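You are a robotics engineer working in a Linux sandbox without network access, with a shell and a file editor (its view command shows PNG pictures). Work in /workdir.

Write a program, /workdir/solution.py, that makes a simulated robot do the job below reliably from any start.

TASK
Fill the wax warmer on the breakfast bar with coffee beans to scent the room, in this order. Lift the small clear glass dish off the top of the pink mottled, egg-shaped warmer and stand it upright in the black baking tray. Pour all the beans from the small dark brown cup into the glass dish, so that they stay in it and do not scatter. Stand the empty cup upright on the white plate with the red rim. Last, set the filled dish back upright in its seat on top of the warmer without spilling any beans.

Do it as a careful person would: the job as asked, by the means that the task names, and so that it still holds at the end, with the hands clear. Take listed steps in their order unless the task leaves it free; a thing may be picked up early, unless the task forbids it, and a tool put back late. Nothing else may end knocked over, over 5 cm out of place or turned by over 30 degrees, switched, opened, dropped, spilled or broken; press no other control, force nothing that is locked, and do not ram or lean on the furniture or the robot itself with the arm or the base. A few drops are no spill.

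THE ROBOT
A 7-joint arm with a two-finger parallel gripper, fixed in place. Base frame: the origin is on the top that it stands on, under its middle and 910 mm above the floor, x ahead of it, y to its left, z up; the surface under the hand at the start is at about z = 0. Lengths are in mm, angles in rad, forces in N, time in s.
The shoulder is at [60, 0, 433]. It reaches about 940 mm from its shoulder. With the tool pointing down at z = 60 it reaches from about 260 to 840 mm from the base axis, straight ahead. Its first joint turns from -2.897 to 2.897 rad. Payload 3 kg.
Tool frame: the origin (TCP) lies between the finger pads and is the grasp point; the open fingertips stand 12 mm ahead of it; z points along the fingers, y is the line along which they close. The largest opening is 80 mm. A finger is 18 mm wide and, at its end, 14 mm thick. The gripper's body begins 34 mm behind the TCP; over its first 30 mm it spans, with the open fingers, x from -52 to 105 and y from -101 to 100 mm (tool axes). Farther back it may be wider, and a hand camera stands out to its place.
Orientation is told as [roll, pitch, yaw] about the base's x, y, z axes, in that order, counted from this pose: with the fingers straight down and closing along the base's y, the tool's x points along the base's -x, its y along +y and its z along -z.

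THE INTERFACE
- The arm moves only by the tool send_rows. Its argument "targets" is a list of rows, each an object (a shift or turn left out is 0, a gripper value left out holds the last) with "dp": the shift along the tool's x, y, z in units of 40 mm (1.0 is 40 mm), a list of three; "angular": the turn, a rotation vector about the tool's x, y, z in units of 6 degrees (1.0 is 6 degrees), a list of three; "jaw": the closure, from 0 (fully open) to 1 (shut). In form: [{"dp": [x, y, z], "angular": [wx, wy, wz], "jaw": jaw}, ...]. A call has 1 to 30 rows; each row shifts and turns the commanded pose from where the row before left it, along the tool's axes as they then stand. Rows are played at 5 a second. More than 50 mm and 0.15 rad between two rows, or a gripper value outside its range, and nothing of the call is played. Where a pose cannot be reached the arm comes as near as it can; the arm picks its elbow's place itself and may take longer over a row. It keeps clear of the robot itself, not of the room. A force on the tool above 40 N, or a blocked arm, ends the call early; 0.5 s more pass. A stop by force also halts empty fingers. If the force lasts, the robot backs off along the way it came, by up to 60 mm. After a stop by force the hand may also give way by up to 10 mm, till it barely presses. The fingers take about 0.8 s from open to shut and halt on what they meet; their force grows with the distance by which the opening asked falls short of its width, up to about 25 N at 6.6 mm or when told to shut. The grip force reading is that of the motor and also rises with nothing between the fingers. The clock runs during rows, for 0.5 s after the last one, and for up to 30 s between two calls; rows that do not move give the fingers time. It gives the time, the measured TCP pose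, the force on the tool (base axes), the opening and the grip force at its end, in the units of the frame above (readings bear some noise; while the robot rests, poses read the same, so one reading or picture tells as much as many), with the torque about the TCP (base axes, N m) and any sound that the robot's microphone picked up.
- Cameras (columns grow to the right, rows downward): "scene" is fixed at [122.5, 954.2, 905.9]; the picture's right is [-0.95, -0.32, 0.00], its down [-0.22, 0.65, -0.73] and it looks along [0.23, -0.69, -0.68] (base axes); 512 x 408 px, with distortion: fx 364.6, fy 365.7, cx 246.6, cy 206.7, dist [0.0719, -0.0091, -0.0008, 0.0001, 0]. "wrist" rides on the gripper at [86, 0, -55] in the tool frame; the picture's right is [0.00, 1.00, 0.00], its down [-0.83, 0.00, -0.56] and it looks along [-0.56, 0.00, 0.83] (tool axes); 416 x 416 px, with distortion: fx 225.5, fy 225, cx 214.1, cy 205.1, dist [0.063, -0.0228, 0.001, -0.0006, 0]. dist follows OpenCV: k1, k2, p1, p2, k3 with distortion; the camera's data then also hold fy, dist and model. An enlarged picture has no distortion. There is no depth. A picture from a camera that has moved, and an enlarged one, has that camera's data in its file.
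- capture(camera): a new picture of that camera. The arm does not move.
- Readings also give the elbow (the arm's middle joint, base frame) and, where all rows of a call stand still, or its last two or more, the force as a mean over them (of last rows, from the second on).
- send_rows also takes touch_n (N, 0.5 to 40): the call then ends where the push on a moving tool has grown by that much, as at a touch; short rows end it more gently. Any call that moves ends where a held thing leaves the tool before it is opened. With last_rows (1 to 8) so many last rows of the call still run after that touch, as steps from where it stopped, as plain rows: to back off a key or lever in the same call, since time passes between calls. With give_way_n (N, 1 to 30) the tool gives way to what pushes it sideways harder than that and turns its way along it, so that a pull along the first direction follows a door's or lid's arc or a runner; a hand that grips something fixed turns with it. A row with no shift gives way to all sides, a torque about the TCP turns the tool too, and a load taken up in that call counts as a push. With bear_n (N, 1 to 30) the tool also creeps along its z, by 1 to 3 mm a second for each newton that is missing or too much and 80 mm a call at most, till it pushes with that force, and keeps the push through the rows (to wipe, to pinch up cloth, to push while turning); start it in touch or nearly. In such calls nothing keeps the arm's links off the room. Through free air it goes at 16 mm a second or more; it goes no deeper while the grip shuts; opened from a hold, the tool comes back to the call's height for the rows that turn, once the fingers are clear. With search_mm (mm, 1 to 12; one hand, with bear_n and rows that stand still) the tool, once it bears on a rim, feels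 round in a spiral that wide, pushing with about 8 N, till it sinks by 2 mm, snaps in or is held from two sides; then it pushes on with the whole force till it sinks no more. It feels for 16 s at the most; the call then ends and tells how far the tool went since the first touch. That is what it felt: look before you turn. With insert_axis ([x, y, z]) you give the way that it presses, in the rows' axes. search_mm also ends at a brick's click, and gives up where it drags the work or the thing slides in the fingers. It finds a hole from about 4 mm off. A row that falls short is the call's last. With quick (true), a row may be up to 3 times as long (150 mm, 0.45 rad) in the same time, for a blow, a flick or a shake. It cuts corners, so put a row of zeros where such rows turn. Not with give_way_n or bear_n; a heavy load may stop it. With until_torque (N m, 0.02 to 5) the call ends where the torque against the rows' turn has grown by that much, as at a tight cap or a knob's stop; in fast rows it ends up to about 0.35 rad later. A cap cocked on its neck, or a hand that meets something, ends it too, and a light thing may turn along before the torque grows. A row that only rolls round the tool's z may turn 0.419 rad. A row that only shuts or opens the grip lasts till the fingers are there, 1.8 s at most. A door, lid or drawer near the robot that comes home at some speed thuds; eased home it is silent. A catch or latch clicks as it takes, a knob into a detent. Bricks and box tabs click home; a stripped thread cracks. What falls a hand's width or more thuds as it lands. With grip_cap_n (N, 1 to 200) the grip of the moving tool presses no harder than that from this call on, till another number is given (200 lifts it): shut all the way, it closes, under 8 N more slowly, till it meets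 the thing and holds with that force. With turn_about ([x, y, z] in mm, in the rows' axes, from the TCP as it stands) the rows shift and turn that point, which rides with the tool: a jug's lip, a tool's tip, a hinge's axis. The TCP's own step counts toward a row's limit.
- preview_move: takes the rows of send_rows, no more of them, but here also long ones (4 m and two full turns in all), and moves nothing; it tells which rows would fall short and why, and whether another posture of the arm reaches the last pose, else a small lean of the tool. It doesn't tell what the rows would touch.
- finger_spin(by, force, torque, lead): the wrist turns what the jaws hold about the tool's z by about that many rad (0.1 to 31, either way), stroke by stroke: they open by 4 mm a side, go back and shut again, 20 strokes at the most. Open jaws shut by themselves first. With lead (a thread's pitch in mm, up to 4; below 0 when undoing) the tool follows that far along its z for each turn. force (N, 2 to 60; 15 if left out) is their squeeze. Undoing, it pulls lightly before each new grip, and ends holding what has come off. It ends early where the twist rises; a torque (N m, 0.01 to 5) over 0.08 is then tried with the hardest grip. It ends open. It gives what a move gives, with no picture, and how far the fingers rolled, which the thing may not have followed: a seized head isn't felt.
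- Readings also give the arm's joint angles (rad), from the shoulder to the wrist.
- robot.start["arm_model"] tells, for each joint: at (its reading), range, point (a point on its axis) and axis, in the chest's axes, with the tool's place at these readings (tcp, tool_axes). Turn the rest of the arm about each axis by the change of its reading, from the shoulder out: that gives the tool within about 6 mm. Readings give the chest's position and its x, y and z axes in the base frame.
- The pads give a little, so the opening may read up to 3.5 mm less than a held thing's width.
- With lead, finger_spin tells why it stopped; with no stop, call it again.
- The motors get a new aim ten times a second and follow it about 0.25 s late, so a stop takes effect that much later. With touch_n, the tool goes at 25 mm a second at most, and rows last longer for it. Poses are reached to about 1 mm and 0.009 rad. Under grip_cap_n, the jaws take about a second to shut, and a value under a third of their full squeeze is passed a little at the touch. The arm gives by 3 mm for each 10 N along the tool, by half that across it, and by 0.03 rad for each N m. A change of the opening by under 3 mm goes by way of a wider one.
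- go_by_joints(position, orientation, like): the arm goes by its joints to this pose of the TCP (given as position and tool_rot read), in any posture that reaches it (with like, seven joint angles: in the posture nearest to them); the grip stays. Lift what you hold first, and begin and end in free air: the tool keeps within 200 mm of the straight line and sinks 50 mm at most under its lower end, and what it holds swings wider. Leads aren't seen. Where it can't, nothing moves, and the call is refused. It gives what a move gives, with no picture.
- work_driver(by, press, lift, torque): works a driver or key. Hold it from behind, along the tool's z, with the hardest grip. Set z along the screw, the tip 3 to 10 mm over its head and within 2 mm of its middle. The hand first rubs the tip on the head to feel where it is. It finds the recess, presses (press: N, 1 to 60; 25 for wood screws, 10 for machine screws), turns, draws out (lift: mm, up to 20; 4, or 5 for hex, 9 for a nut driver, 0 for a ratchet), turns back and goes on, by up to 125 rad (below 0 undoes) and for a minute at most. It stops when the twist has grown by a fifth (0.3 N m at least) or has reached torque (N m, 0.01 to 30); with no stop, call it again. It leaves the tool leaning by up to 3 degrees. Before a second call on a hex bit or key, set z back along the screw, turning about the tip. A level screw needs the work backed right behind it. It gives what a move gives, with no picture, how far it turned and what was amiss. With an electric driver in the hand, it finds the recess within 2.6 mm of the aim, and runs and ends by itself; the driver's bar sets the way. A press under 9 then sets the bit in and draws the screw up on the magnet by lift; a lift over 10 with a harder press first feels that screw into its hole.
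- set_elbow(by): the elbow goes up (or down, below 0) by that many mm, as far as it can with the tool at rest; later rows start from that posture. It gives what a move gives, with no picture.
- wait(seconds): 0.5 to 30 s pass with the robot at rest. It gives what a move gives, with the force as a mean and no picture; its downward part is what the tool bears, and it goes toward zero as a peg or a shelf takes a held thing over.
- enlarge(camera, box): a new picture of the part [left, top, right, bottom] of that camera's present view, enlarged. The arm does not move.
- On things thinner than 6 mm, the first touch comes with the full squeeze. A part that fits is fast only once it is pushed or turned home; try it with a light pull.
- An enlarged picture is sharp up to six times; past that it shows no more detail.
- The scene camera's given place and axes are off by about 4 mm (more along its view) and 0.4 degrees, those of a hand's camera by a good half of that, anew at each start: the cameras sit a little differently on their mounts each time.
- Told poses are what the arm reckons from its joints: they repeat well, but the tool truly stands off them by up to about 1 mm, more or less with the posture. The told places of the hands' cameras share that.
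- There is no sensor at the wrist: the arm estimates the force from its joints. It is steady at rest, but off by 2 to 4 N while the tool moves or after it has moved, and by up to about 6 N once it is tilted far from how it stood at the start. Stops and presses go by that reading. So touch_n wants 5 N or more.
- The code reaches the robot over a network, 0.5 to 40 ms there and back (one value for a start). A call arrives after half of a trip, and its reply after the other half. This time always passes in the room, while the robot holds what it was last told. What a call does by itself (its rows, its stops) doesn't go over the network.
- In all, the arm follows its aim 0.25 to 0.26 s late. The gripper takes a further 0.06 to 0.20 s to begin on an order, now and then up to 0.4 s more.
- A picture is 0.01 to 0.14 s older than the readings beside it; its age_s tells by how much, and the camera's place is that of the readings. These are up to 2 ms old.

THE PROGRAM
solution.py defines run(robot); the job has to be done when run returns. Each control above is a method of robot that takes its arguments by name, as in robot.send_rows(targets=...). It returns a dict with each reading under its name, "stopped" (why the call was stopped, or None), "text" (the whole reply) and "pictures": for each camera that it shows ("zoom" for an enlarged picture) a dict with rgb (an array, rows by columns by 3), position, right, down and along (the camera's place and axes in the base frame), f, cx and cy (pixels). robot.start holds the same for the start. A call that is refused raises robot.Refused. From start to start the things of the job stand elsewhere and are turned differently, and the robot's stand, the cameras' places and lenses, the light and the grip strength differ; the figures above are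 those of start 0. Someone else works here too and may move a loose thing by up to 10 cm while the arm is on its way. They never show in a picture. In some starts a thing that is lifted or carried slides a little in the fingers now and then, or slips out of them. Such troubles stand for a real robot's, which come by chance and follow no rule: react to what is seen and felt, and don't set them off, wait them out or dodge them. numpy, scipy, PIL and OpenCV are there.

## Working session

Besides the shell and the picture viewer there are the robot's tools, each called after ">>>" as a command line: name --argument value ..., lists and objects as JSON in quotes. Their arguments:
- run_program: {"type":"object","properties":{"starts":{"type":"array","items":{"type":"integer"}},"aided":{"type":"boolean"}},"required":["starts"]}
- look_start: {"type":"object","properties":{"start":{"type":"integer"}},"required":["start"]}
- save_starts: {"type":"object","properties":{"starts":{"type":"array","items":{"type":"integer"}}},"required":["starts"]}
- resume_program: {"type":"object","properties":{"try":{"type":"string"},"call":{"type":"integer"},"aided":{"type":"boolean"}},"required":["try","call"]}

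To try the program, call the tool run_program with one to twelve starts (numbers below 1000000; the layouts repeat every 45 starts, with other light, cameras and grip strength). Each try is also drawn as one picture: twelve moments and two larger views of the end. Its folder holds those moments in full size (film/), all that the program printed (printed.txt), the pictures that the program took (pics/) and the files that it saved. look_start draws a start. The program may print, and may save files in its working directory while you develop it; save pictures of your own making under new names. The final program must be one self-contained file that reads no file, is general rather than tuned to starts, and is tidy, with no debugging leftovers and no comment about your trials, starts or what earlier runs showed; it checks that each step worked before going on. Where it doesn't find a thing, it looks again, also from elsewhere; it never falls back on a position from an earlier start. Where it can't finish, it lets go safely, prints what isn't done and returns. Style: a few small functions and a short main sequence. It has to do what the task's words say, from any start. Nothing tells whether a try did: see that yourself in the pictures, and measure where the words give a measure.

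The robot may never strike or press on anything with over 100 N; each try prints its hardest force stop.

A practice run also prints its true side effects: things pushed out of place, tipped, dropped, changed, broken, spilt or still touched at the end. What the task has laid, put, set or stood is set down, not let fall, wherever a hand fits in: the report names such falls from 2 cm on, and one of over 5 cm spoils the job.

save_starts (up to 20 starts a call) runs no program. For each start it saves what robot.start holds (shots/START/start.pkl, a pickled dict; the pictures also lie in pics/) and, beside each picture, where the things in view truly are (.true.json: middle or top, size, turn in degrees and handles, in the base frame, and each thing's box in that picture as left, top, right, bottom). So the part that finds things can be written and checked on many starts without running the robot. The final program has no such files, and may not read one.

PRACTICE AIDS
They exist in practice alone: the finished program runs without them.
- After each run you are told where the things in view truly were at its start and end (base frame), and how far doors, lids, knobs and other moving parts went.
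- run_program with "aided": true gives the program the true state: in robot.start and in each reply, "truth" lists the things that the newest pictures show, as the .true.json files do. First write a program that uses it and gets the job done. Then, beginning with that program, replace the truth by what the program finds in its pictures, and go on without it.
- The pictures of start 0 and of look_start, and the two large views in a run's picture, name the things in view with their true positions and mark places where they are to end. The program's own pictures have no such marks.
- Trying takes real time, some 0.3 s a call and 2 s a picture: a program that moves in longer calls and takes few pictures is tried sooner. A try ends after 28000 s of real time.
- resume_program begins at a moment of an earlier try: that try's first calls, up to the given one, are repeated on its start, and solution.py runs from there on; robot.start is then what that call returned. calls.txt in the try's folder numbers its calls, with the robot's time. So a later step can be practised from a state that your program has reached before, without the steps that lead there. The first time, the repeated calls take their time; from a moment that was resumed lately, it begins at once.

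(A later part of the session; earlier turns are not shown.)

```bash
cd /workdir && cat mk.sh && wc -l src/* && cat src/head.py src/motion.py src/vision.py
```

```text
cat src/head.py src/motion.py src/vision.py src/arm.py src/job.py > solution.py
[ "$1" = d ] && cat src/debug.py >> solution.py
python3 -m py_compile solution.py; wc -l solution.py; date
   95 src/aided1.py
  140 src/arm.py
   51 src/debug.py
   24 src/gather.py
   56 src/head.py
  285 src/job.py
  149 src/motion.py
  171 src/vision.py
  971 total
"""Fill the wax warmer's glass dish with the coffee beans from the brown cup.

Lengths are in mm and angles in rad, in the robot's base frame. A thing's place is its foot,
the middle of its underside. A pose is [x, y, z, heading, tilt, roll]: the fingers lean by tilt
from straight down toward the heading, hand camera underneath, and roll about the heading.
A grip is the pose of the hand on an upright thing that stands at the origin.
"""
from contextlib import suppress
from itertools import cycle

import cv2
import numpy as np
from scipy.spatial.transform import Rotation

UP = np.array([0.0, 0.0, 1.0])

# Radii and heights of the things.
WARMER_R, WARMER_H, SEAT_R = 70, 165, 40
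DISH_R, DISH_H = 43, 40
CUP_R, CUP_H = 35, 75
PLATE_R, PLATE_H, PLATE_FLOOR = 95, 24, 9
TRAY_HALF, TRAY_H, TRAY_FLOOR = np.array([150, 110]), 25, 4
MUG_R, MUG_H = 39, 92

# The supports: how high things stand on them, how far from their place they may stand, and
# the gap that this place should keep to the robot's stand, with how far it may shift for that.
FLOORS = {"tray": TRAY_FLOOR, "plate": PLATE_FLOOR, "warmer": WARMER_H}
LEEWAY = {"tray": 30, "plate": 15, "warmer": 7}
CLEAR_OF_STAND = {"tray": (130, 35), "plate": (70, 22), "warmer": (0, 0)}

# The robot: its shoulder, its stand, and balls (x, y, z, radius in the tool frame) that cover its hand.
SHOULDER = np.array([60.0, 0.0, 433.0])
STAND, STAND_HALF, STAND_H = np.array([-22, 47]), np.array([175, 175]), 100
TOOL_DOWN = np.diag([-1.0, 1.0, -1.0])
HAND_CAMERA = np.array([86, 0, -55])
HAND = np.array([(0, y, z, r) for y in (-80, -40, 0, 40, 80) for z, r in ((-58, 26), (-110, 36))]
                + [(92, 0, -70, 19), (60, 0, -84, 12), (-40, 0, -61, 16), (-40, 0, -76, 16),
                   (0, 0, -150, 48), (0, 0, -200, 52), (0, 0, -250, 52)])
FINGERS = np.array([(0, y, -5, 18) for y in (-45, -15, 15, 45)])

# The dish is wider than the jaws, so its flared wall is pinched. The cup is held from
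# behind and above, so that it pours away from the hand with its lip low over the dish.
DISH_GRIPS = [np.array([0, side * 38.7, DISH_H - 11, 0, tilt, -side * 0.105])
              for side in (1, -1) for tilt in np.radians([-45, -30, -15, 0, 12, 22])]
CUP_GRIP = np.array([-2, 0, CUP_H - 11, 0, np.radians(45), 0])
OPENING = {"dish": 26, "cup": 80}
GRIPPED_WIDTH = {"dish": (1, 11), "cup": (50, 77)}
# How far a thing may shift and turn in the fingers: as they shut, and when it slides.
GRIP_PLAY = {"dish": ([6, 1.5, 3, 0, 0, 0], [12, 1.5, 21, 0, 0, 0]),
             "cup": ([3, 0, 3, 0, 0.06, 0], [12, 0, 21, 0, 0.3, 0])}
HEADINGS = np.radians(np.arange(-120, 226, 15))


class Failed(Exception):
    """A step of the job did not work."""


# ---------------------------------------------------------------- poses and routes

def direction(heading):
    return np.array([np.cos(heading), np.sin(heading), 0.0])


def bearing(point):
    return np.arctan2(point[1] - SHOULDER[1], point[0] - SHOULDER[0])


def at_height(point, z):
    return np.array([point[0], point[1], z], float)


def shifted(pose, shift):
    return np.r_[pose[:3] + shift, pose[3:]]


def raised_to(pose, z, pull=0.0):
    """The pose lifted to at least z, and pulled by a share toward the middle of the arm's reach."""
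    out = np.hypot(*(pose[:2] - SHOULDER[:2]))
    return shifted(pose, UP * max(0.0, z - pose[2]) + pull * (500 - out) * direction(bearing(pose)))


def high_pose(angle, out, height, tilt=0.0):
    """A pose high over the counter that faces away from the robot."""
    return np.r_[at_height(SHOULDER + out * direction(angle), height), angle, tilt, 0]


def axes(pose):
    """The tool's axes as columns, for one pose or many."""
    angles = np.asarray(pose)[..., [3, 5, 4]] * [1, 1, -1]
    return Rotation.from_euler("ZXY", angles).as_matrix() @ TOOL_DOWN


def leaning(heading, lean):
    """The axes of a thing that leans toward a heading."""
    return Rotation.from_euler("ZY", [heading, lean]).as_matrix()


def grip_pose(grip, place, heading, lean=0.0, point=(0, 0, 0)):
    """The pose in which the gripped thing has its foot, or another point of it, at the place."""
    return np.r_[place + leaning(heading, lean) @ (grip[:3] - point), heading, grip[4] - lean, grip[5]]


def view_pose(point, angles, ahead, distance):
    """The pose in which the hand camera sees the point at a distance, by an angle ahead of the tool's axis."""
    pose = np.r_[point, angles]
    return shifted(pose, -axes(pose) @ (HAND_CAMERA + distance * np.array([-np.sin(ahead), 0, np.cos(ahead)])))


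def between(a, b, shares):
    """Poses on the way from a to b; the way curves round the robot's column."""
    ends = np.array([np.r_[np.hypot(*(p[:2] - SHOULDER[:2])), bearing(p), p[2:]] for p in (a, b)])
    way = ends[0] + np.outer(shares, ends[1] - ends[0])
    way[:, :2] = SHOULDER[:2] + way[:, :1] * np.c_[np.cos(way[:, 1]), np.sin(way[:, 1])]
    return way


def eased(a, b, step, turn):
    """Poses from a to b that start and end gently, at most step and turn apart."""
    way = between(a, b, np.linspace(0, 1, 9))
    length = 8 * np.linalg.norm(np.diff(way[:, :3], axis=0), axis=1).max()
    count = int(np.ceil(1.6 * max(length / step, np.abs(b - a)[3:].sum() / turn, 0.5)))
    return between(a, b, 0.5 - 0.5 * np.cos(np.pi * np.arange(1, count + 1) / count))


def rows_along(poses):
    frames = axes(poses)
    shifts = np.einsum("nji,nj->ni", frames[:-1], np.diff(np.array(poses)[:, :3], axis=0))
    turns = Rotation.from_matrix(frames[:-1].transpose(0, 2, 1) @ frames[1:]).as_rotvec(degrees=True)
    return [{"dp": (s / 40).tolist(), "angular": (t / 6).tolist()} for s, t in zip(shifts, turns)]


# ---------------------------------------------------------------- the arm's model

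TOUCHING = 10  # the cost of a route on which the arm would touch something
TWISTED = 1.4  # with the third joint past this angle, raising the elbow would twist the arm further


def forward(model, joints):
    """For many postures: a point on each joint's axis, the axes, the TCP and the tool's axes."""
    turn, shift = np.tile(np.eye(3), (len(joints), 1, 1)), np.tile(UP * SHOULDER[2], (len(joints), 1))
    points, spins = [], []
    for point, axis, angle in zip(np.array(model["point"]), np.array(model["axis"]), (joints - model["at"]).T):
        points.append(turn @ point + shift)
        spins.append(turn @ axis)
        turn = turn @ Rotation.from_rotvec(np.outer(angle, axis)).as_matrix()
        shift = points[-1] - turn @ point
    tool = turn @ np.array(model["tool_axes"]).T
    return np.stack(points, 1), np.stack(spins, 1), turn @ model["tcp"] + shift, tool


def follow(model, joints, poses):
    """The postures nearest to the given ones that reach the poses, and by how much they miss."""
    goal, (low, high) = axes(poses), np.array(model["range"]).T
    for _ in range(6):
        points, spins, tcp, tool = forward(model, joints)
        miss = np.c_[poses[:, :3] - tcp, 300 * Rotation.from_matrix(goal @ tool.transpose(0, 2, 1)).as_rotvec()]
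        effect = np.concatenate([np.cross(spins, tcp[:, None] - points), 300 * spins], 2)
        step = effect @ np.linalg.solve(effect.transpose(0, 2, 1) @ effect + 400 * np.eye(6), miss[..., None])
        joints = np.clip(joints + step[..., 0] / np.maximum(1, np.abs(step).max(1) / 0.3), low, high)
    return joints, np.linalg.norm(miss, axis=1)


def block(centre, height, radius=0, half=(0, 0), yaw=0.0, berth=40):
    """An upright obstacle with a rounded rectangular outline, and the berth to give it."""
    return np.r_[centre[:2], height, radius, half, yaw, berth]


def room_left(balls, radii, blocks):
    """For each set of balls, the least gap to any block, as a share of that block's berth."""
    x, y, height, radius, half_x, half_y, yaw, berth = np.array(blocks).T
    dx, dy = balls[..., 0, None] - x, balls[..., 1, None] - y
    aside = np.hypot(np.maximum(np.abs(dx * np.cos(yaw) + dy * np.sin(yaw)) - half_x, 0),
                     np.maximum(np.abs(dy * np.cos(yaw) - dx * np.sin(yaw)) - half_y, 0)) - radius
    above = balls[..., 2, None] - height
    gap = np.where((aside > 0) & (above > 0), np.hypot(aside, above), np.maximum(aside, above))
    return ((gap - radii[:, None]) / berth).min((1, 2))


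def strain(model, joints, watch):
    """How bad each posture is: near an obstacle, a joint's end or full stretch, or with the elbow far aside."""
    points, _, tcp, tool = forward(model, joints)
    forearm, room = np.linspace(points[:, 5], points[:, 3], 5, axis=1), 1
    for balls, blocks in watch:
        centres = np.concatenate([tcp[:, None] + balls[:, :3] @ tool.transpose(0, 2, 1), forearm], 1)
        room = np.minimum(room, room_left(centres, np.r_[balls[:, 3], [70] * 5], blocks))
    low, high = np.array(model["range"]).T
    spare = np.minimum(joints - low, high - joints).min(1)
    stretch = np.linalg.norm(points[:, 5] - SHOULDER, axis=1)
    excess = [1 - room, 1 - spare / 0.5, (stretch - 680) / 40, np.abs(joints[:, 2]) - 1]
    return np.array([TOUCHING, 3, 2, 1]) @ np.maximum(excess, 0) ** 2


def route_costs(model, joints, routes, watches):
    """Rates equally long routes; each leg has a watch, a list of balls on the hand with the blocks to miss."""
    joints, worst, travel = np.tile(joints, (len(routes), 1)), 0, 0
    for leg, watch in enumerate(watches):
        change = np.abs(routes[:, leg + 1] - routes[:, leg]).max(0)
        count = int(np.ceil(max(change[:3].max() / 40, change[3:].max() / 0.25, 1)))
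        ways = np.array([between(r[leg], r[leg + 1], np.arange(1, count + 1) / count) for r in routes])
        for poses in ways.transpose(1, 0, 2):
            before, (joints, miss) = joints, follow(model, joints, poses)
            now = strain(model, joints, watch) + 2 * miss
            worst = np.maximum(worst, now) if leg else now
            travel = travel + np.linalg.norm(joints - before, axis=1) * (0.03 + 0.1 * np.minimum(now, 2))
    return worst + travel

# ---------------------------------------------------------------- outlines in pictures

def project(picture, points):
    """The columns and rows at which points show; those far out of view come out far outside."""
    ray = (points - picture["position"]) @ np.array([picture["right"], picture["down"], picture["along"]]).T
    x, y = np.moveaxis(np.clip(ray[..., :2] / np.maximum(ray[..., 2:], 1e-3), -1.6, 1.6), -1, 0)
    k1, k2, p1, p2, k3 = picture.get("dist", np.zeros(5))
    r2 = x * x + y * y
    scale = 1 + r2 * (k1 + r2 * (k2 + r2 * k3)) + 2 * (p1 * y + p2 * x)
    return (picture["cx"] + picture["f"] * (x * scale + p2 * r2),
            picture["cy"] + picture.get("fy", picture["f"]) * (y * scale + p1 * r2))


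def sample(picture, image, points):
    """The image's values at a two-dimensional array of points, zero out of view."""
    columns, rows = project(picture, points)
    return cv2.remap(np.float32(image), np.float32(columns), np.float32(rows), cv2.INTER_LINEAR)


def blur(image, sigma):
    return cv2.GaussianBlur(np.float32(image), (0, 0), sigma)


def edge_field(rgb):
    """Each pixel's edge direction as a doubled angle, as long as the edge stands out from its surroundings."""
    image = np.log(blur(rgb, 0.9) + 15)
    dx, dy = cv2.Scharr(image, -1, 1, 0) / 32, cv2.Scharr(image, -1, 0, 1) / 32
    field = blur(np.dstack([(dy * dy - dx * dx).sum(2), (-2 * dx * dy).sum(2), (dx * dx + dy * dy).sum(2)]), 0.8)
    return field[..., :2] / (field[..., 2] + 0.7 * blur(field[..., 2], 4) + 2e-4)[..., None]


def strokes(corners, per_side=1):
    """A line through the corners, as short strokes with two ends each."""
    corners = np.array(corners, float)
    points = np.linspace(corners[:-1], corners[1:], per_side + 1, axis=1)
    return np.stack([points[:, :-1], points[:, 1:]], 2).reshape(-1, 2, 3)


def ring(radius, z, first=0.0, last=2 * np.pi, count=48):
    return strokes([radius * direction(a) + z * UP for a in np.linspace(first, last, count + 1)])


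def fit_outline(picture, outline, origin, spans, steps, frame=np.eye(3)):
    """The shift and turn (six numbers, in the frame's axes) that lay an outline on edges, and how well."""
    field, spans, steps, best = edge_field(picture["rgb"]), np.array(spans, float), np.repeat(steps, 3), 0

    def match(moves):
        turns = frame @ Rotation.from_rotvec(moves[:, 3:]).as_matrix()
        ends = outline.reshape(-1, 3) @ turns.transpose(0, 2, 1) + (origin + moves[:, :3] @ frame.T)[:, None]
        columns, rows = project(picture, ends)
        angle = 2 * np.arctan2(rows[:, 1::2] - rows[:, ::2], columns[:, 1::2] - columns[:, ::2])
        found = sample(picture, field, (ends[:, ::2] + ends[:, 1::2]) / 2)
        return (found[..., 0] * np.cos(angle) + found[..., 1] * np.sin(angle)).mean(1)

    for _ in range(4):
        counts = np.ceil(spans / steps)
        moves = best + steps * np.stack(np.meshgrid(*[np.arange(-n, n + 1) for n in counts]), -1).reshape(-1, 6)
        scores = np.concatenate([match(part) for part in np.array_split(moves, len(moves) // 1000 + 1)])
        best, spans, steps = moves[scores.argmax()], steps * (spans > 0), steps / 2
    return best, scores.max()


def hand_camera_error(picture, pose):
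    """How far the hand camera sits from its told place (tool axes), from where the open fingers show."""
    finger = np.concatenate([strokes([(8.8, 48, 9), (8.8, 48, -6.5)], 12),
                             strokes([(8.8, 47, -6.5), (-8.8, 47, -6.5), (-10, 56.5, -22)], 10),
                             strokes([(8.8, 42, 9), (8.8, 53, 9), (8.8, 53, -6.5)], 6)])
    both = np.concatenate([finger, finger * [1, -1, 1]])
    move, _ = fit_outline(picture, both, pose[:3], [9, 9, 9, 0, 0, 0], [0.8, 1], axes(pose))
    return -move[:3]


# ---------------------------------------------------------------- finding the things

# The least score of an outline that is really there; that of glass is faint.
CLEARLY = {"dish": 0.2, "cup": 0.3, "plate": 0.27, "tray": 0.27, "warmer": 0.27}
CLEARER = 0.08  # by how much an outline far from its expected place has to beat one near it
CELL = 4
GRID = np.stack(np.mgrid[-340:1100:CELL, -1040:1040:CELL, 0:1], -1)[:, :, 0].astype(float)
RIMS = {
    "warmer": ring(SEAT_R, WARMER_H),
    "dish": ring(DISH_R - 0.5, DISH_H, count=120),
    "cup": ring(CUP_R - 1, CUP_H),
    "plate": np.concatenate([ring(PLATE_R, PLATE_H), ring(PLATE_R - 9, PLATE_H)]),
    "mug": ring(MUG_R - 1, MUG_H),
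    "tray": strokes([(*(TRAY_HALF - 3) * c, TRAY_H) for c in ((1, 1), (-1, 1), (-1, -1), (1, -1), (1, 1))], 16)}
PROFILES = {"dish": [(26, 0), (39, 12), (DISH_R - 1, DISH_H)], "cup": [(30, 0), (CUP_R - 0.5, CUP_H)]}


def silhouette(name, picture, foot, frame):
    """The outline and the inner edge of the rim that the dish or the cup shows to a near camera."""
    points = np.concatenate([ring(radius, z, count=72)[:, 0] for radius, z in PROFILES[name]])
    pixels = np.float32(np.c_[project(picture, foot + points @ frame.T)])
    hull = points[cv2.convexHull(pixels, returnPoints=False)[:, 0]]
    edges = [strokes([a, b], int(np.linalg.norm(b - a) / 4) + 1) for a, b in zip(hull, np.roll(hull, 1, 0))]
    radius, height = PROFILES[name][-1]
    return np.concatenate(edges + [ring(radius - 2.7, height, np.pi / 2, 1.5 * np.pi, 36)] * (name == "dish"))


def around(image, inner, outer):
    """The mean of a top view over a ring about each of its cells."""
    reach = np.hypot(*np.mgrid[-outer:outer + 1:CELL, -outer:outer + 1:CELL])
    kernel = np.float32((reach >= inner) & (reach <= outer))
    return cv2.filter2D(np.float32(image), -1, kernel / kernel.sum())


def likeness(name, picture):
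    """For each cell of GRID, how much the colours there look like the thing, from 0 to about 1."""
    height = {"warmer": 85, "cup": CUP_H, "plate": PLATE_H - 2, "tray": TRAY_H / 2, "mug": MUG_H - 20}[name]
    view = sample(picture, blur(picture["rgb"], 0.6) + 1, GRID + height * UP)
    (red, green, blue), grey = np.moveaxis(view, -1, 0), view.mean(2)
    pale = (grey > 95) & (blue > 0.62 * red) & (green > 0.8 * red)
    if name == "warmer":
        pink = (red > 80) & (red > 1.3 * green) & (green > 0.25 * red) & (np.abs(green - blue) < 0.55 * (red - green))
        return 2 * blur((around(pink, 0, 12) > 0.05) & (around(pale, 0, 12) > 0.05) & (red > 80), 12)
    if name == "plate":
        redness = (red - green) / (red + green + 20) * (red > 90)
        return around(pale, 0, 72) ** 2 * np.clip(12 * (around(redness, 84, 92) - around(redness, 60, 76)), 0, 1)
    if name == "mug":
        spotted = around(pale & (cv2.erode(grey, np.ones((5, 5))) < 0.7 * grey), 0, 48)
        return np.clip(2.5 * spotted - 1.5 * around(pale, 84, 104), 0, 1)
    if name == "cup":
        inside, rim = around(red, 0, 24), around(red, 31, 36)
        gold = around((red > 25) & (blue < 0.5 * red) & (green > 0.4 * red), 31, 36)
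        return np.clip((rim - inside) / (rim + inside + 10), 0, 1) * (0.3 + gold) * (around(grey > 0, 0, 40) > 0.99)
    smooth = blur(np.abs(grey - blur(grey, 2)), 1.5) < 0.04 * grey + 0.3
    return around(smooth & (grey > 5) & (grey < 150) & (blue > 0.52 * red) & (green < 1.1 * red), 0, 96)


def sighting(name, picture, foot, reach, step):
    """How well the thing's rim shows within reach of a foot, and at which foot and yaw."""
    spans = [reach, reach, 0, 0, 0, np.pi / 2 * (name == "tray")]
    move, score = fit_outline(picture, RIMS[name], foot, spans, [6 if name == "tray" else step, 0.06])
    return score, foot + move[:3], move[5]


def search(name, pictures, taken):
    """The foot and yaw at which most pictures agree on the thing, away from the taken places, or None."""
    likes = np.array([cv2.dilate(likeness(name, picture), np.ones((5, 5))) for picture in pictures])
    total = blur(likes.sum(0), 2) * (np.abs(GRID[..., :2] - STAND) > STAND_HALF).any(2)
    for place in taken:
        total[np.linalg.norm(GRID[..., :2] - place[:2], axis=2) < 110] = 0
    if name == "warmer":  # its pattern tells it apart, and its seat shows only from close by
        return (GRID.reshape(-1, 3)[total.argmax()], 0.0) if total.max() > 0.9 else None
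    found, most = None, 0.3
    for _ in range(3):
        cell = np.unravel_index(total.argmax(), total.shape)
        total[np.linalg.norm(GRID - GRID[cell], axis=2) < 110] = 0
        seen = [(like[cell], *sighting(name, picture, GRID[cell], 48, 2))
                for like, picture in zip(likes, pictures) if like[cell] > 0.15]
        for _, _, foot, yaw in seen:
            support = sum(like * score * np.exp(-np.sum((other - foot) ** 2) / 900) for like, score, other, _ in seen)
            if support > most:
                found, most = (foot, yaw), support
    return found


def wall_behind(warmer, pictures):
    """The cupboard behind the warmer as a block, from where its pale front meets the dark counter."""
    turns, gaps = np.mgrid[-1:1:0.04, 120:300:6].reshape(2, -1, 1)
    facings, along, contrast = bearing(warmer) + turns, np.arange(-220, 221, 10), 0
    for picture in pictures:
        front, back = (sample(picture, picture["rgb"].mean(2) + 10, warmer + np.stack(
            [(gaps + d) * np.cos(facings) - along * np.sin(facings),
             (gaps + d) * np.sin(facings) + along * np.cos(facings), 0 * (gaps + along)], 2)) for d in (-15, 15))
        contrast = contrast + (np.clip(np.log((back + 1) / (front + 1)), -1, 1) * (front * back > 0)).mean(1)
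    facing, gap = facings[contrast.argmax(), 0], gaps[contrast.argmax(), 0]
    handles, depth = 40, 200
    return block(warmer + (gap - handles + depth) * direction(facing), 2000, half=(depth, 300), yaw=facing)
```

```bash
cd /workdir && cat src/arm.py src/job.py
```

```text
# ---------------------------------------------------------------- the robot and the counter

class Arm:
    """The robot, with its pose and with the thing that it holds and the grip on it."""

    def __init__(self, robot):
        self.robot, self.held, self.grip = robot, None, None
        self._note(robot.start, np.zeros(6))
        self.camera_error = hand_camera_error(robot.start["pictures"]["wrist"], self.pose)

    def _note(self, reply, aim):
        angles = Rotation.from_euler("xyz", reply["tool_rot"]).as_euler("ZXY")[[0, 2, 1]] * [1, -1, 1]
        angles += 2 * np.pi * np.round((aim[3:] - angles) / (2 * np.pi))
        self.reading, self.pose = reply, np.r_[reply["position"], angles]

    def picture(self, camera="wrist"):
        picture = self.robot.capture(camera=camera)["pictures"][camera]
        error = axes(self.pose) @ self.camera_error if camera == "wrist" else 0
        return dict(picture, position=picture["position"] + error)

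    def jaws(self, opening):
        self._note(self.robot.send_rows(targets=[{"jaw": 1 - opening / 80}]), self.pose)

    def grips(self, name):
        least, most = GRIPPED_WIDTH[name]
        return least < self.reading["gripper_width"] < most

    def play(self, poses, **options):
        """Moves through poses, one a row, and tells why the arm stopped early, if it did."""
        for first in range(0, len(poses), 30):
            part = poses[first:first + 30]
            self._note(self.robot.send_rows(targets=rows_along([self.pose, *part]), **options), part[len(part) // 2])
            if self.held and not self.grips(self.held):
                raise Failed(f"the {self.held} slipped out of the fingers")
            if self.reading["stopped"]:
                return self.reading["stopped"]
        return None

    def go(self, *route, step=45, **options):
        """Moves from pose to pose, by at most step mm a row."""
        for pose in route:
            if np.abs((pose - self.pose) * [1, 1, 1, 80, 80, 80]).max() > 1:
                stopped = self.play(eased(self.pose, pose, step, 0.13), **options)
                if stopped or np.linalg.norm(self.pose[:3] - pose[:3]) > 8:
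                    raise Failed(f"the hand did not get through ({stopped or 'out of reach'})")

    def check_grip(self):
        """Measures how the held thing now sits in the fingers; only the cup's lean can be told."""
        picture, frame = self.picture(), leaning(self.pose[3], self.grip[4] - self.pose[4])
        outline = silhouette(self.held, picture, self.pose[:3] - frame @ self.grip[:3], frame) - self.grip[:3]
        near, far = (fit_outline(picture, outline, self.pose[:3], spans, [1.5, 0.03], frame)
                     for spans in GRIP_PLAY[self.held])
        move, score = far if far[1] > near[1] + CLEARER else near
        if score > CLEARLY[self.held]:
            self.grip = shifted(self.grip, -leaning(0, -move[4]) @ move[:3]) + [0, 0, 0, 0, move[4], 0]

    def reaches(self, route):
        shares = np.linspace(0, 1, 30 // len(route) + 1)[1:]
        poses = np.concatenate([[self.pose]] + [between(a, b, shares) for a, b in zip([self.pose, *route], route)])
        return "would fall short" not in self.robot.preview_move(targets=rows_along(poses))["text"]

    def load(self):
        """Balls that cover the fingers and what they hold."""
        if not self.held:
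            return FINGERS
        centres = [20 * direction(a) + z * UP for a in np.arange(4) * np.pi / 2 for z in (20, self.grip[2] - 8)]
        return np.r_[FINGERS, [(*(centre - self.grip[:3]) @ axes(self.grip), 23) for centre in centres]]

    def elbow_swing(self):
        return abs(self.reading["joint angles"][2])

    def begin(self, routes, counter, close_to=None, dislikes=0):
        """Picks the safest of the routes, travels to its first pose and gives its index."""
        if 0.5 < self.elbow_swing() < TWISTED:
            with suppress(self.robot.Refused):
                self._note(self.robot.set_elbow(by=300), self.pose)
        detours = [(0,), (150,), (270,), (380,), (300, 0.4)]
        whole = np.array([[self.pose, raised_to(self.pose, *detour), raised_to(route[0], *detour), *route]
                          for detour in detours for route in routes])
        on_the_way = [(np.r_[HAND, self.load()], counter.blocks(self.held))]
        at_work = [(HAND, counter.blocks(self.held, close_to)),
                   (self.load(), counter.blocks(self.held, close_to, "counter", "tray", "plate"))]
        watches = [on_the_way] * 3 + [at_work] * (len(routes[0]) - 1)
        costs = route_costs(self.robot.start["arm_model"], self.reading["joint angles"], whole, watches)
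        for index in np.argsort((costs.reshape(len(detours), -1) + dislikes).ravel())[:40]:
            if costs[index] < TOUCHING and self.reaches(whole[index, 1:]):
                self.go(*whole[index, 1:4])
                return index % len(routes)
        raise Failed("the arm has no clear way")

    def withdraw(self, counter):
        """Draws the hand up and in, which also untwists the arm."""
        angles = bearing(self.pose) + np.array([0, 0.5, -0.5])
        self.begin([[high_pose(angle, out, 450)] for angle in angles for out in (340, 400)], counter)


class Counter:
    """Where the things were last seen."""

    def __init__(self):
        self.feet, self.yaws = {}, {}
        self.fixtures = {"counter": block(STAND, 0, 5000, berth=15), "column": block(SHOULDER, 480, 85, berth=25),
                         "stand": block(STAND, STAND_H, half=STAND_HALF, berth=20)}

    def place_on(self, support):
        """The middle of a support, or a little off it where the robot's stand is in the way."""
        middle, (wanted, most) = self.feet[support][:2], CLEAR_OF_STAND[support]
        away = middle - np.clip(middle, STAND - STAND_HALF, STAND + STAND_HALF)
        gap = max(np.linalg.norm(away), 1)
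        return at_height(middle + away / gap * np.clip(wanted - gap, 0, most), FLOORS[support])

    def landing(self, point):
        """Where a thing above the point comes to stand."""
        offset = {name: (point - self.feet[name]) @ leaning(self.yaws[name], 0)[:, :2] for name in FLOORS}
        over = {"tray": (np.abs(offset["tray"]) < TRAY_HALF).all(), "plate": np.hypot(*offset["plate"]) < PLATE_R,
                "warmer": np.hypot(*offset["warmer"]) < SEAT_R}
        return at_height(point, max(FLOORS[name] * over[name] for name in FLOORS))

    def update(self, name, picture, reach=130, slack=0):
        """Looks for a thing's rim near its last place; tells how far it has moved, or None if it does not show."""
        last = self.feet[name]
        step = np.linalg.norm(picture["position"] - last - RIMS[name][0, 0, 2] * UP) / picture["f"] * 2.5
        near, far = (sighting(name, picture, last, span, step) for span in (12, reach))
        score, foot, yaw = far if far[0] > max(near[0] + CLEARER, 0.32) else near
        if score < CLEARLY[name]:
            return None
        if np.linalg.norm(foot - last) >= slack:
            self.feet[name], self.yaws[name] = foot if name in FLOORS else self.landing(foot), yaw
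        return np.linalg.norm(self.feet[name] - last)

    def blocks(self, *without):
        sizes = {"warmer": (WARMER_H - 10, WARMER_R, 20), "dish": (DISH_H, DISH_R, 15), "cup": (CUP_H, CUP_R, 30),
                 "plate": (PLATE_H, PLATE_R, 10), "mug": (MUG_H, 2 * MUG_R, 25), "tray": (TRAY_H, 0, 8)}
        blocks = dict(self.fixtures)
        for name, foot in self.feet.items():
            height, radius, berth = sizes[name]
            blocks[name] = block(foot, foot[2] + height, radius, TRAY_HALF * (name == "tray"), self.yaws[name], berth)
        return [blocks[name] for name in blocks if name not in without]


# ---------------------------------------------------------------- looking

VIEW_DISTANCE = {"warmer": 175, "dish": 120, "cup": 170, "plate": 300, "tray": 330}


def survey(arm, counter, names=("warmer", "plate", "tray", "cup", "mug")):
    """Searches the whole counter for things, with the fixed camera and from high above."""
    pictures, missing = [], list(names)
    for bearings, height in (((-1.1, 0, 1.1), 500), ((1.7, 0.55, -0.55, -1.7), 420)):
        pictures.append(arm.picture("scene"))
        for angle in bearings:
            arm.begin([[high_pose(angle, out, height, -0.15)] for out in (350, 300)], counter)
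            pictures.append(arm.picture())
        pictures.append(arm.picture("scene"))
        for name in list(missing):
            taken = [foot for other, foot in counter.feet.items() if other != name] if name == "mug" else []
            if found := search(name, pictures, taken):
                counter.feet[name], counter.yaws[name] = found
                missing.remove(name)
        if set(missing) <= {"mug"}:
            counter.fixtures["wall"] = wall_behind(counter.feet["warmer"], pictures)
            return
    raise Failed(f"not found: {', '.join(missing)}")


def look_down_on(arm, counter, name, farther=1):
    """Brings the hand camera over a thing's last place and tells how far it has moved, or None."""
    if arm.elbow_swing() >= TWISTED:
        arm.withdraw(counter)
    rim = counter.feet[name] + RIMS[name][0, 0, 2] * UP
    angles = [(bearing(rim) + heading, tilt, 0) for heading in HEADINGS for tilt in (-0.75, -0.38, 0, 0.3)]
    arm.begin([[view_pose(rim, a, 0.38, farther * VIEW_DISTANCE[name])] for a in angles], counter,
              dislikes=[2 * abs(a[1] + 0.38) for a in angles])
    return counter.update(name, arm.picture(), 130 * farther)


def locate(arm, counter, name):
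    """Finds a thing exactly; where it is not at its last place, looks from higher up and then elsewhere."""
    supports = cycle(["tray", "warmer"])
    for _ in range(5):
        moved = look_down_on(arm, counter, name)
        if moved is None:
            moved = look_down_on(arm, counter, name, farther=2)
        if moved is None and name == "dish":  # glass does not show from afar
            support = next(supports)
            locate(arm, counter, support)
            counter.feet["dish"] = counter.place_on(support)
        elif moved is None:
            survey(arm, counter, [name])
        elif moved < 20:
            return
    raise Failed(f"the {name} is not to be seen standing upright")


def find_things(arm, counter):
    survey(arm, counter)
    counter.feet["dish"], counter.yaws["dish"] = counter.place_on("warmer"), 0.0
    locate(arm, counter, "warmer")
    counter.feet["dish"] = counter.place_on("warmer")


def seen_ahead(arm, counter, name):
    """Whether the thing stands just ahead of the open fingers; its place is then refined."""
    picture, foot, frame = arm.picture(), counter.feet[name], leaning(arm.pose[3], 0)
    outline = silhouette(name, picture, foot, frame)
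    (move, score), (_, rival) = (fit_outline(picture, outline, foot, [span, span, 1, 0, 0, 0], [1, 1], frame)
                                 for span in (3, 16))
    if score < max(CLEARLY[name], rival - CLEARER):
        return False
    counter.feet[name] = foot + frame @ at_height(move, 0) / 2
    return True


# ---------------------------------------------------------------- handling

def backed_off(name, pose):
    """The pose from which the fingers close in on a thing, and to which they leave it."""
    return shifted(pose, 55 * UP - 55 * direction(pose[3]) * (name == "cup"))


def let_go(arm, name):
    arm.held = None
    arm.jaws(OPENING[name])
    arm.go(backed_off(name, arm.pose), step=15)


def reach_for(arm, counter, name, support):
    """Brings the open fingers near a thing, for a grip that also suits the support, and gives that grip."""
    grips = DISH_GRIPS if name == "dish" else [CUP_GRIP]
    choices = [(grip, heading) for grip in grips for heading in HEADINGS]
    dislikes = np.array([abs(grip[4]) for grip, _ in choices])
    for _ in range(4):
        locate(arm, counter, name)
        foot, goal, routes = counter.feet[name], counter.place_on(support), []
        for grip, heading in choices:
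            pose = grip_pose(grip, foot, bearing(foot) + heading)
            end = grip_pose(grip, goal, bearing(goal) + heading)
            onward = [raised_to(pose, 240), raised_to(end, 240), end] if name == "dish" else []
            routes.append([backed_off(name, pose), pose, *onward])
        arm.jaws(OPENING[name])
        grip, tried = choices[arm.begin(routes, counter, name, dislikes)]
        if seen_ahead(arm, counter, name):
            return grip
        dislikes += [2 * (abs(heading - tried) < 0.3) for _, heading in choices]
    raise Failed(f"the {name} is not where it was seen")


def pick_up(arm, counter, name, support):
    grip = reach_for(arm, counter, name, support)
    arm.go(grip_pose(grip, counter.feet[name], arm.pose[3]), step=8, touch_n=9)
    arm.jaws(0)
    if not arm.grips(name):
        let_go(arm, name)
        raise Failed(f"the fingers missed the {name}")
    arm.held, arm.grip = name, grip
    if counter.feet[name][2] == TRAY_FLOOR:  # the tray's edge may lie under the robot's stand
        counter.feet[name] = (counter.feet[name] + 2 * counter.place_on("tray")) / 3
    arm.go(grip_pose(grip, counter.feet[name] + 38 * UP, arm.pose[3]), step=10)
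    arm.check_grip()
    if arm.grip[2] > grip[2] + 10:
        raise Failed(f"the {name} slid to the fingertips")


def set_down(arm, counter, place):
    """Lowers the held thing onto a place below it till it is felt to stand, and lets go."""
    name, heading, on_seat = arm.held, arm.pose[3], place[2] == WARMER_H
    arm.go(grip_pose(arm.grip, place + 35 * UP, heading), step=30)
    if not on_seat:  # seen through the glass, the seat's edges pass for the dish's
        arm.check_grip()
    goal = grip_pose(arm.grip, place, heading)
    arm.go(shifted(goal, 24 * UP), step=10)
    for _ in range(3):
        height = arm.pose[2]
        touched = arm.play(eased(arm.pose, shifted(goal, -12 * UP), 3, 0.1), touch_n=5.5)
        if not goal[2] + 4 < arm.pose[2] < height - 2:
            break
    if not touched or (arm.pose[2] > goal[2] + 10 and not on_seat):
        raise Failed(f"the {name} finds no level footing")
    counter.feet[name] = place
    let_go(arm, name)


def carry_over(arm, counter, support):
    """Brings the held thing above a support, with the support in the hand camera's view."""
    ahead = {"dish": 0.24, "cup": 0.05}[arm.held]
    for farther in (1, 1, 1.4, 1):
        place = counter.place_on(support)
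        ends = [grip_pose(arm.grip, place, bearing(place) + heading) for heading in HEADINGS]
        arm.begin([[view_pose(place, end[3:], ahead, farther * VIEW_DISTANCE[support]), shifted(end, 35 * UP), end]
                   for end in ends], counter, support)
        moved = counter.update(support, arm.picture(), slack=7)  # this slanting view is the less exact
        if moved is None:
            counter.update(support, arm.picture("scene"))
        elif moved < 20:
            return
    raise Failed(f"the {support} is not where it was seen")


def stand_on(arm, counter, name, support):
    """Stands the dish or the cup in the middle of a support and sees that it stands there."""
    if not arm.held:
        locate(arm, counter, support)
        pick_up(arm, counter, name, support)
    carry_over(arm, counter, support)
    set_down(arm, counter, counter.place_on(support))
    if support != "warmer":  # the seat is hidden now
        locate(arm, counter, support)
    locate(arm, counter, name)
    if np.linalg.norm(counter.feet[name] - counter.place_on(support)) > LEEWAY[support]:
        raise Failed(f"the {name} does not stand in the middle of the {support}")


# ---------------------------------------------------------------- pouring

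def pouring_pose(grip, dish, heading, degrees):
    """The pose that tips the cup by so many degrees with its lip low over the near half of the dish."""
    gap = np.interp(degrees, [65, 90, 114, 126], [24, 10, 8, 16])
    lip = dish + (DISH_H + gap) * UP - 18 * direction(heading)
    return grip_pose(grip, lip, heading, np.radians(degrees), (CUP_R, 0, CUP_H))


def line_up(arm, counter):
    """Brings the cup beside the dish, tipped short of pouring, and sees the dish from there."""
    blind_side = 0
    for _ in range(5):
        dish, routes = counter.feet["dish"], []
        choices = [(heading, side) for heading in bearing(dish) + HEADINGS for side in {1, -1} - {blind_side}]
        for heading, side in choices:
            poses = [pouring_pose(arm.grip, dish, heading, degrees) for degrees in (65, 95, 126)]
            routes.append([shifted(poses[0], leaning(heading, 0) @ (40, 72 * side, 4)), *poses])
        _, side = choices[arm.begin(routes, counter, "dish")]
        arm.check_grip()
        moved = counter.update("dish", arm.picture())
        if moved is not None and moved < 8:
            return
        blind_side = side if moved is None else 0
    raise Failed("the dish is not where it was seen")


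def holds_beans(picture, dish):
    """Whether most of the dish's floor is darker than its wall."""
    grey, floor = picture["rgb"].mean(2), np.stack(np.mgrid[-20:21, -20:21, 8:9], -1)[:, :, 0]
    wall = np.median(sample(picture, grey, dish + ring(DISH_R - 4, DISH_H - 6)))
    return (sample(picture, grey, dish + floor) < 0.6 * wall).mean() > 0.5


def pour(arm, counter):
    """Empties the cup into the dish and sees that the dish's floor is then dark with beans."""
    if not arm.held:
        pick_up(arm, counter, "cup", "plate")
    line_up(arm, counter)
    dish, beside = counter.feet["dish"], arm.pose

    def tip(degrees):
        if stopped := arm.play([pouring_pose(arm.grip, dish, beside[3], d) for d in degrees]):
            arm.go(shifted(pouring_pose(arm.grip, dish, beside[3], 65), 20 * UP))
            raise Failed(f"the cup could not be tipped ({stopped})")

    arm.go(pouring_pose(arm.grip, dish, beside[3], 65), step=25)
    tip(np.arange(65, 93, 3))
    arm.check_grip()
    tip(np.r_[92:100:2, 100:120, 120:127:2, [126] * 6])
    tip(np.arange(125, 64, -4))
    arm.go(beside, step=25)
    if not holds_beans(arm.picture(), dish):
        raise Failed("no beans show in the dish")


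# ---------------------------------------------------------------- the job

def put_back(arm, counter):
    """Frees the hand: what it holds is stood back where it was taken from, and what it lost is noted."""
    if arm.held and not arm.grips(arm.held):
        counter.feet[arm.held] = counter.landing(arm.pose[:3] - leaning(arm.pose[3], 0) @ arm.grip[:3])
        let_go(arm, arm.held)
    arm.go(shifted(arm.pose, 30 * UP), step=15)
    if arm.held:
        foot = counter.feet[arm.held]
        ends = [grip_pose(arm.grip, foot, bearing(foot) + heading) for heading in HEADINGS]
        arm.begin([[shifted(end, 45 * UP), end] for end in ends], counter, "warmer" if foot[2] == WARMER_H else None)
        set_down(arm, counter, foot)


def attempt(arm, counter, step, *arguments):
    """Tries a step a few times and tells whether it worked."""
    for _ in range(5):
        try:
            step(arm, counter, *arguments)
            return True
        except (Failed, arm.robot.Refused) as trouble:
            print(f"Trouble: {trouble}.")
        try:
            put_back(arm, counter)
        except (Failed, arm.robot.Refused) as trouble:
            print(f"Trouble in freeing the hand: {trouble}.")
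    return False


def give_up(arm, counter):
    """Lowers whatever is still held till it touches, lets go and draws the hand clear."""
    with suppress(Failed, arm.robot.Refused):
        if arm.held:
            arm.go(np.r_[arm.pose[:4], arm.grip[4:]])
            arm.play(eased(arm.pose, shifted(arm.pose, -arm.pose[2] * UP), 5, 0.1), touch_n=5.5)
            let_go(arm, arm.held)
        arm.withdraw(counter)


STEPS = [("find the things", find_things),
         ("stand the dish in the tray", stand_on, "dish", "tray"),
         ("pour the beans into the dish", pour),
         ("stand the cup on the plate", stand_on, "cup", "plate"),
         ("set the dish back on the warmer", stand_on, "dish", "warmer"),
         ("draw the hand clear", Arm.withdraw)]


def run(robot):
    arm, counter = Arm(robot), Counter()
    for number, (_, *step) in enumerate(STEPS):
        if not attempt(arm, counter, *step):
            give_up(arm, counter)
            print("Not done: " + "; ".join(left[0] for left in STEPS[number:]) + ".")
            return
    print("Done: the filled dish sits on the warmer and the empty cup stands on the plate.")
```

```bash
cd /workdir && cat src/debug.py; tail -40 runs/017_start135/solution.py; cat rep.sh; cat ed.py
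```

```text
# ---- practice logging
import json, time
_T={};_N=[0];_LOG=[];_out=open('dbg.txt','w')
def _p(*a): print(*a,file=_out,flush=True)
def _r(v,n=0): return np.round(np.array(v,float),n).tolist() if n else np.round(np.array(v,float)).astype(int).tolist()
class _Spy:
    def __init__(s,r): s._r=r; s.start=r.start; s.Refused=r.Refused; s._t(r.start); s.arm=None
    def _t(s,r):
        for x in r.get('truth') or []:
            k={'wax dish':'dish','baking tray':'tray','coffee bean cup':'cup','side plate':'plate','wax warmer':'warmer','spotted mug':'mug'}.get(x['name'])
            if k:
                if k in _T and np.linalg.norm(np.subtract(_T[k]['centre'],x['centre']))>2.5 and k!=s.arm.held: _p('   !! MOVED',k,_T[k]['centre'],x['centre'],'tilt',x['tilt'],'call',_N[0],'hand was',_r(s.arm.pose[:3]),'now',r.get('position'))
                _T[k]=x
        if 'warmer' not in _T and 'dish' in _T: _T['warmer']=dict(_T['dish'],centre=_T['dish']['centre'][:2]+[83])
    def __getattr__(s,n):
        def f(**k):
            r=getattr(s._r,n)(**k);_N[0]+=1
            if n=='preview_move' and 'short' in r['text']: _p('   preview',r['text'][:230])
            s._t(r)
            if n=='capture': _LOG.append({'n':_N[0],'pose':s.arm.pose.tolist(),'held':s.arm.held,'grip':None if s.arm.grip is None else s.arm.grip.tolist(),'truth':dict(_T),'err':s.arm.camera_error.tolist()})
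            if n in('send_rows','set_elbow'):
                h=''
                if s.arm.held in _T:
                    R=Rotation.from_euler('xyz',r['tool_rot']).as_matrix()@TOOL_DOWN
                    h=f"inhand {_r(R.T@np.subtract(_T[s.arm.held]['centre'],r['position']))} tilt {_T[s.arm.held]['tilt']}"
                _p(_N[0],r['time_s'],_r(r['position']),_r(Rotation.from_euler('xyz',r['tool_rot']).as_euler('ZXY',degrees=True)[[0,2,1]]*[1,-1,1]),'F',_r(r['contact_force']),'w',r['gripper_width'],'q',_r(r['joint angles'],1),h,'ELBOW'*(n!='send_rows'),(r['stopped'] or '')[:110],[l for l in r['text'].split('\n') if 'sound' in l or 'heard' in l] or '')
            return r
        return f
def _wrap(o,n,after):
    g=getattr(o,n) if not isinstance(o,dict) else o[n]
    def f(*a,**k):
        r=g(*a,**k);after(r,*a);return r
    o.__setitem__(n,f) if isinstance(o,dict) else setattr(o,n,f)
_S=[]
def _e(c,n): return _r(c.feet[n][:2]-_T[n]['centre'][:2],1) if n in _T and n in c.feet else _r(c.feet[n],1) if n in c.feet else None
_wrap(globals(),'fit_outline',lambda r,*a:_S.append(r))
_wrap(Counter,'update',lambda r,c,n,*a:_p('   @update',n,'pic',_N[0],'moved',None if r is None else round(r,1),'scores',_r([x[1] for x in _S[-2:]],2),'err',_e(c,n)))
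_wrap(globals(),'seen_ahead',lambda r,a,c,n:_p('   @ahead',n,'pic',_N[0],r,round(_S[-1][1],2),_r(_S[-1][0][:2],1),'err',_e(c,n)))
_wrap(globals(),'survey',lambda r,a,c,*x:_p('   @survey',{n:_e(c,n) for n in c.feet}))
_wrap(globals(),'route_costs',lambda r,*a:_p('   cost',round(r.min(),2),'n',int((r<TOUCHING).sum())))
def _g(r,a,*x):
    lean=a.grip[4]-a.pose[4];c=a.pose[:3]+leaning(a.pose[3],lean)@(UP*{'dish':20,'cup':37.5}[a.held]-a.grip[:3])
    _p('   @grip',a.held,'pic',_N[0],_r([x[1] for x in _S[-2:]],2),_r(a.grip[:3],1),round(np.degrees(a.grip[4]),1),*(['err',_r(c-_T[a.held]['centre'],1),'lean',round(np.degrees(lean),1),_T[a.held]['tilt']] if a.held in _T else []))
_wrap(Arm,'check_grip',_g)
_wrap(Arm,'__init__',lambda r,a,robot:setattr(robot,'arm',a))
_run=run
def run(robot):
    try: _run(_Spy(robot))
    finally: json.dump(_LOG,open('log.json','w'));_p('cpu',time.process_time())
def _wrap(o,n,after):
    g=getattr(o,n) if not isinstance(o,dict) else o[n]
    def f(*a,**k):
        r=g(*a,**k);after(r,*a);return r
    o.__setitem__(n,f) if isinstance(o,dict) else setattr(o,n,f)
_S=[]
def _e(c,n): return _r(c.feet[n][:2]-_T[n]['centre'][:2],1) if n in _T and n in c.feet else _r(c.feet[n],1) if n in c.feet else None
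_wrap(globals(),'fit_outline',lambda r,*a:_S.append(r))
_wrap(Counter,'update',lambda r,c,n,*a:_p('   @update',n,'pic',_N[0],'moved',None if r is None else round(r,1),'scores',_r([x[1] for x in _S[-2:]],2),'err',_e(c,n)))
_wrap(globals(),'seen_ahead',lambda r,a,c,n:_p('   @ahead',n,'pic',_N[0],r,round(_S[-1][1],2),_r(_S[-1][0][:2],1),'err',_e(c,n)))
_wrap(globals(),'survey',lambda r,a,c,*x:_p('   @survey',{n:_e(c,n) for n in c.feet}))
_wrap(globals(),'route_costs',lambda r,*a:_p('   cost',round(r.min(),2),'n',int((r<TOUCHING).sum())))
def _g(r,a,*x):
    lean=a.grip[4]-a.pose[4];c=a.pose[:3]+leaning(a.pose[3],lean)@(UP*{'dish':20,'cup':37.5}[a.held]-a.grip[:3])
    _p('   @grip',a.held,'pic',_N[0],_r([x[1] for x in _S[-2:]],2),_r(a.grip[:3],1),round(np.degrees(a.grip[4]),1),*(['err',_r(c-_T[a.held]['centre'],1),'lean',round(np.degrees(lean),1),_T[a.held]['tilt']] if a.held in _T else []))
_wrap(Arm,'check_grip',_g)
_wrap(Arm,'__init__',lambda r,a,robot:setattr(robot,'arm',a))
_run=run
def run(robot):
    try: _run(_Spy(robot))
    finally: json.dump(_LOG,open('log.json','w'));_p('cpu',time.process_time())
_done=set()
def _once(k):
    if k in _done: return False
    _done.add(k);_p('   ## FAULT',k);return True
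_ft=find_things
def _ft2(a,c):
    _ft(a,c)
    c.feet['tray']=c.feet['tray']+90*direction(bearing(c.feet['tray'])+1)
    c.feet['plate']=c.feet['plate']+100*direction(bearing(c.feet['plate'])-0.7)
    c.feet['cup']=at_height(c.feet['plate'],0)
STEPS[0]=('find',_ft2)
_sa=seen_ahead
def seen_ahead(a,c,n): return _sa(a,c,n) and not _once('ahead'+n)
_cg=Arm.check_grip
def _cg2(a):
    if a.held=='dish' and (a.pose[2]>200 or 'aheadcup' in _done) and _once('lose%d'%(a.pose[2]>200)):
        a.robot.send_rows(targets=[{'jaw':0.8}]);a.robot.send_rows(targets=[{'jaw':0.8,'dp':[0,0,-.4]}]);a.jaws(0)
    _cg(a)
Arm.check_grip=_cg2
# compact report of a run
for d in runs/$1*; do echo "== $d"; python3 - $d <<'P'
import sys,re,numpy as np
for l in open(sys.argv[1]+'/dbg.txt'):
    l=l.strip();m=re.search(r'err (\[.*?\])',l);e=np.abs(eval(m.group(1))).max() if m else 0
    big=False
    if '!!' in l:
        a,b=re.findall(r'\[.*?\]',l)[:2];big=np.linalg.norm(np.subtract(eval(a),eval(b)))>7
    if big or (5.5<e<150) or 'None' in l or 'False' in l or 'preview' in l or 'heard' in l or 'sound' in l or (l.startswith('cost') and float(l.split()[1])>2.5) or ('stopped' in l and 'as much as was asked' not in l) or l.startswith('cpu'): print('  ',l[:230])
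P
done
def sub(f,a,b):
    f='src/'+f+'.py';s=open(f).read();assert s.count(a)==1,(f,a,s.count(a));open(f,'w').write(s.replace(a,b))
def cut(f,a,b,new):
    f='src/'+f+'.py';s=open(f).read();i=s.index(a);j=s.index(b,i) if b else len(s);open(f,'w').write(s[:i]+new+s[j:])
```

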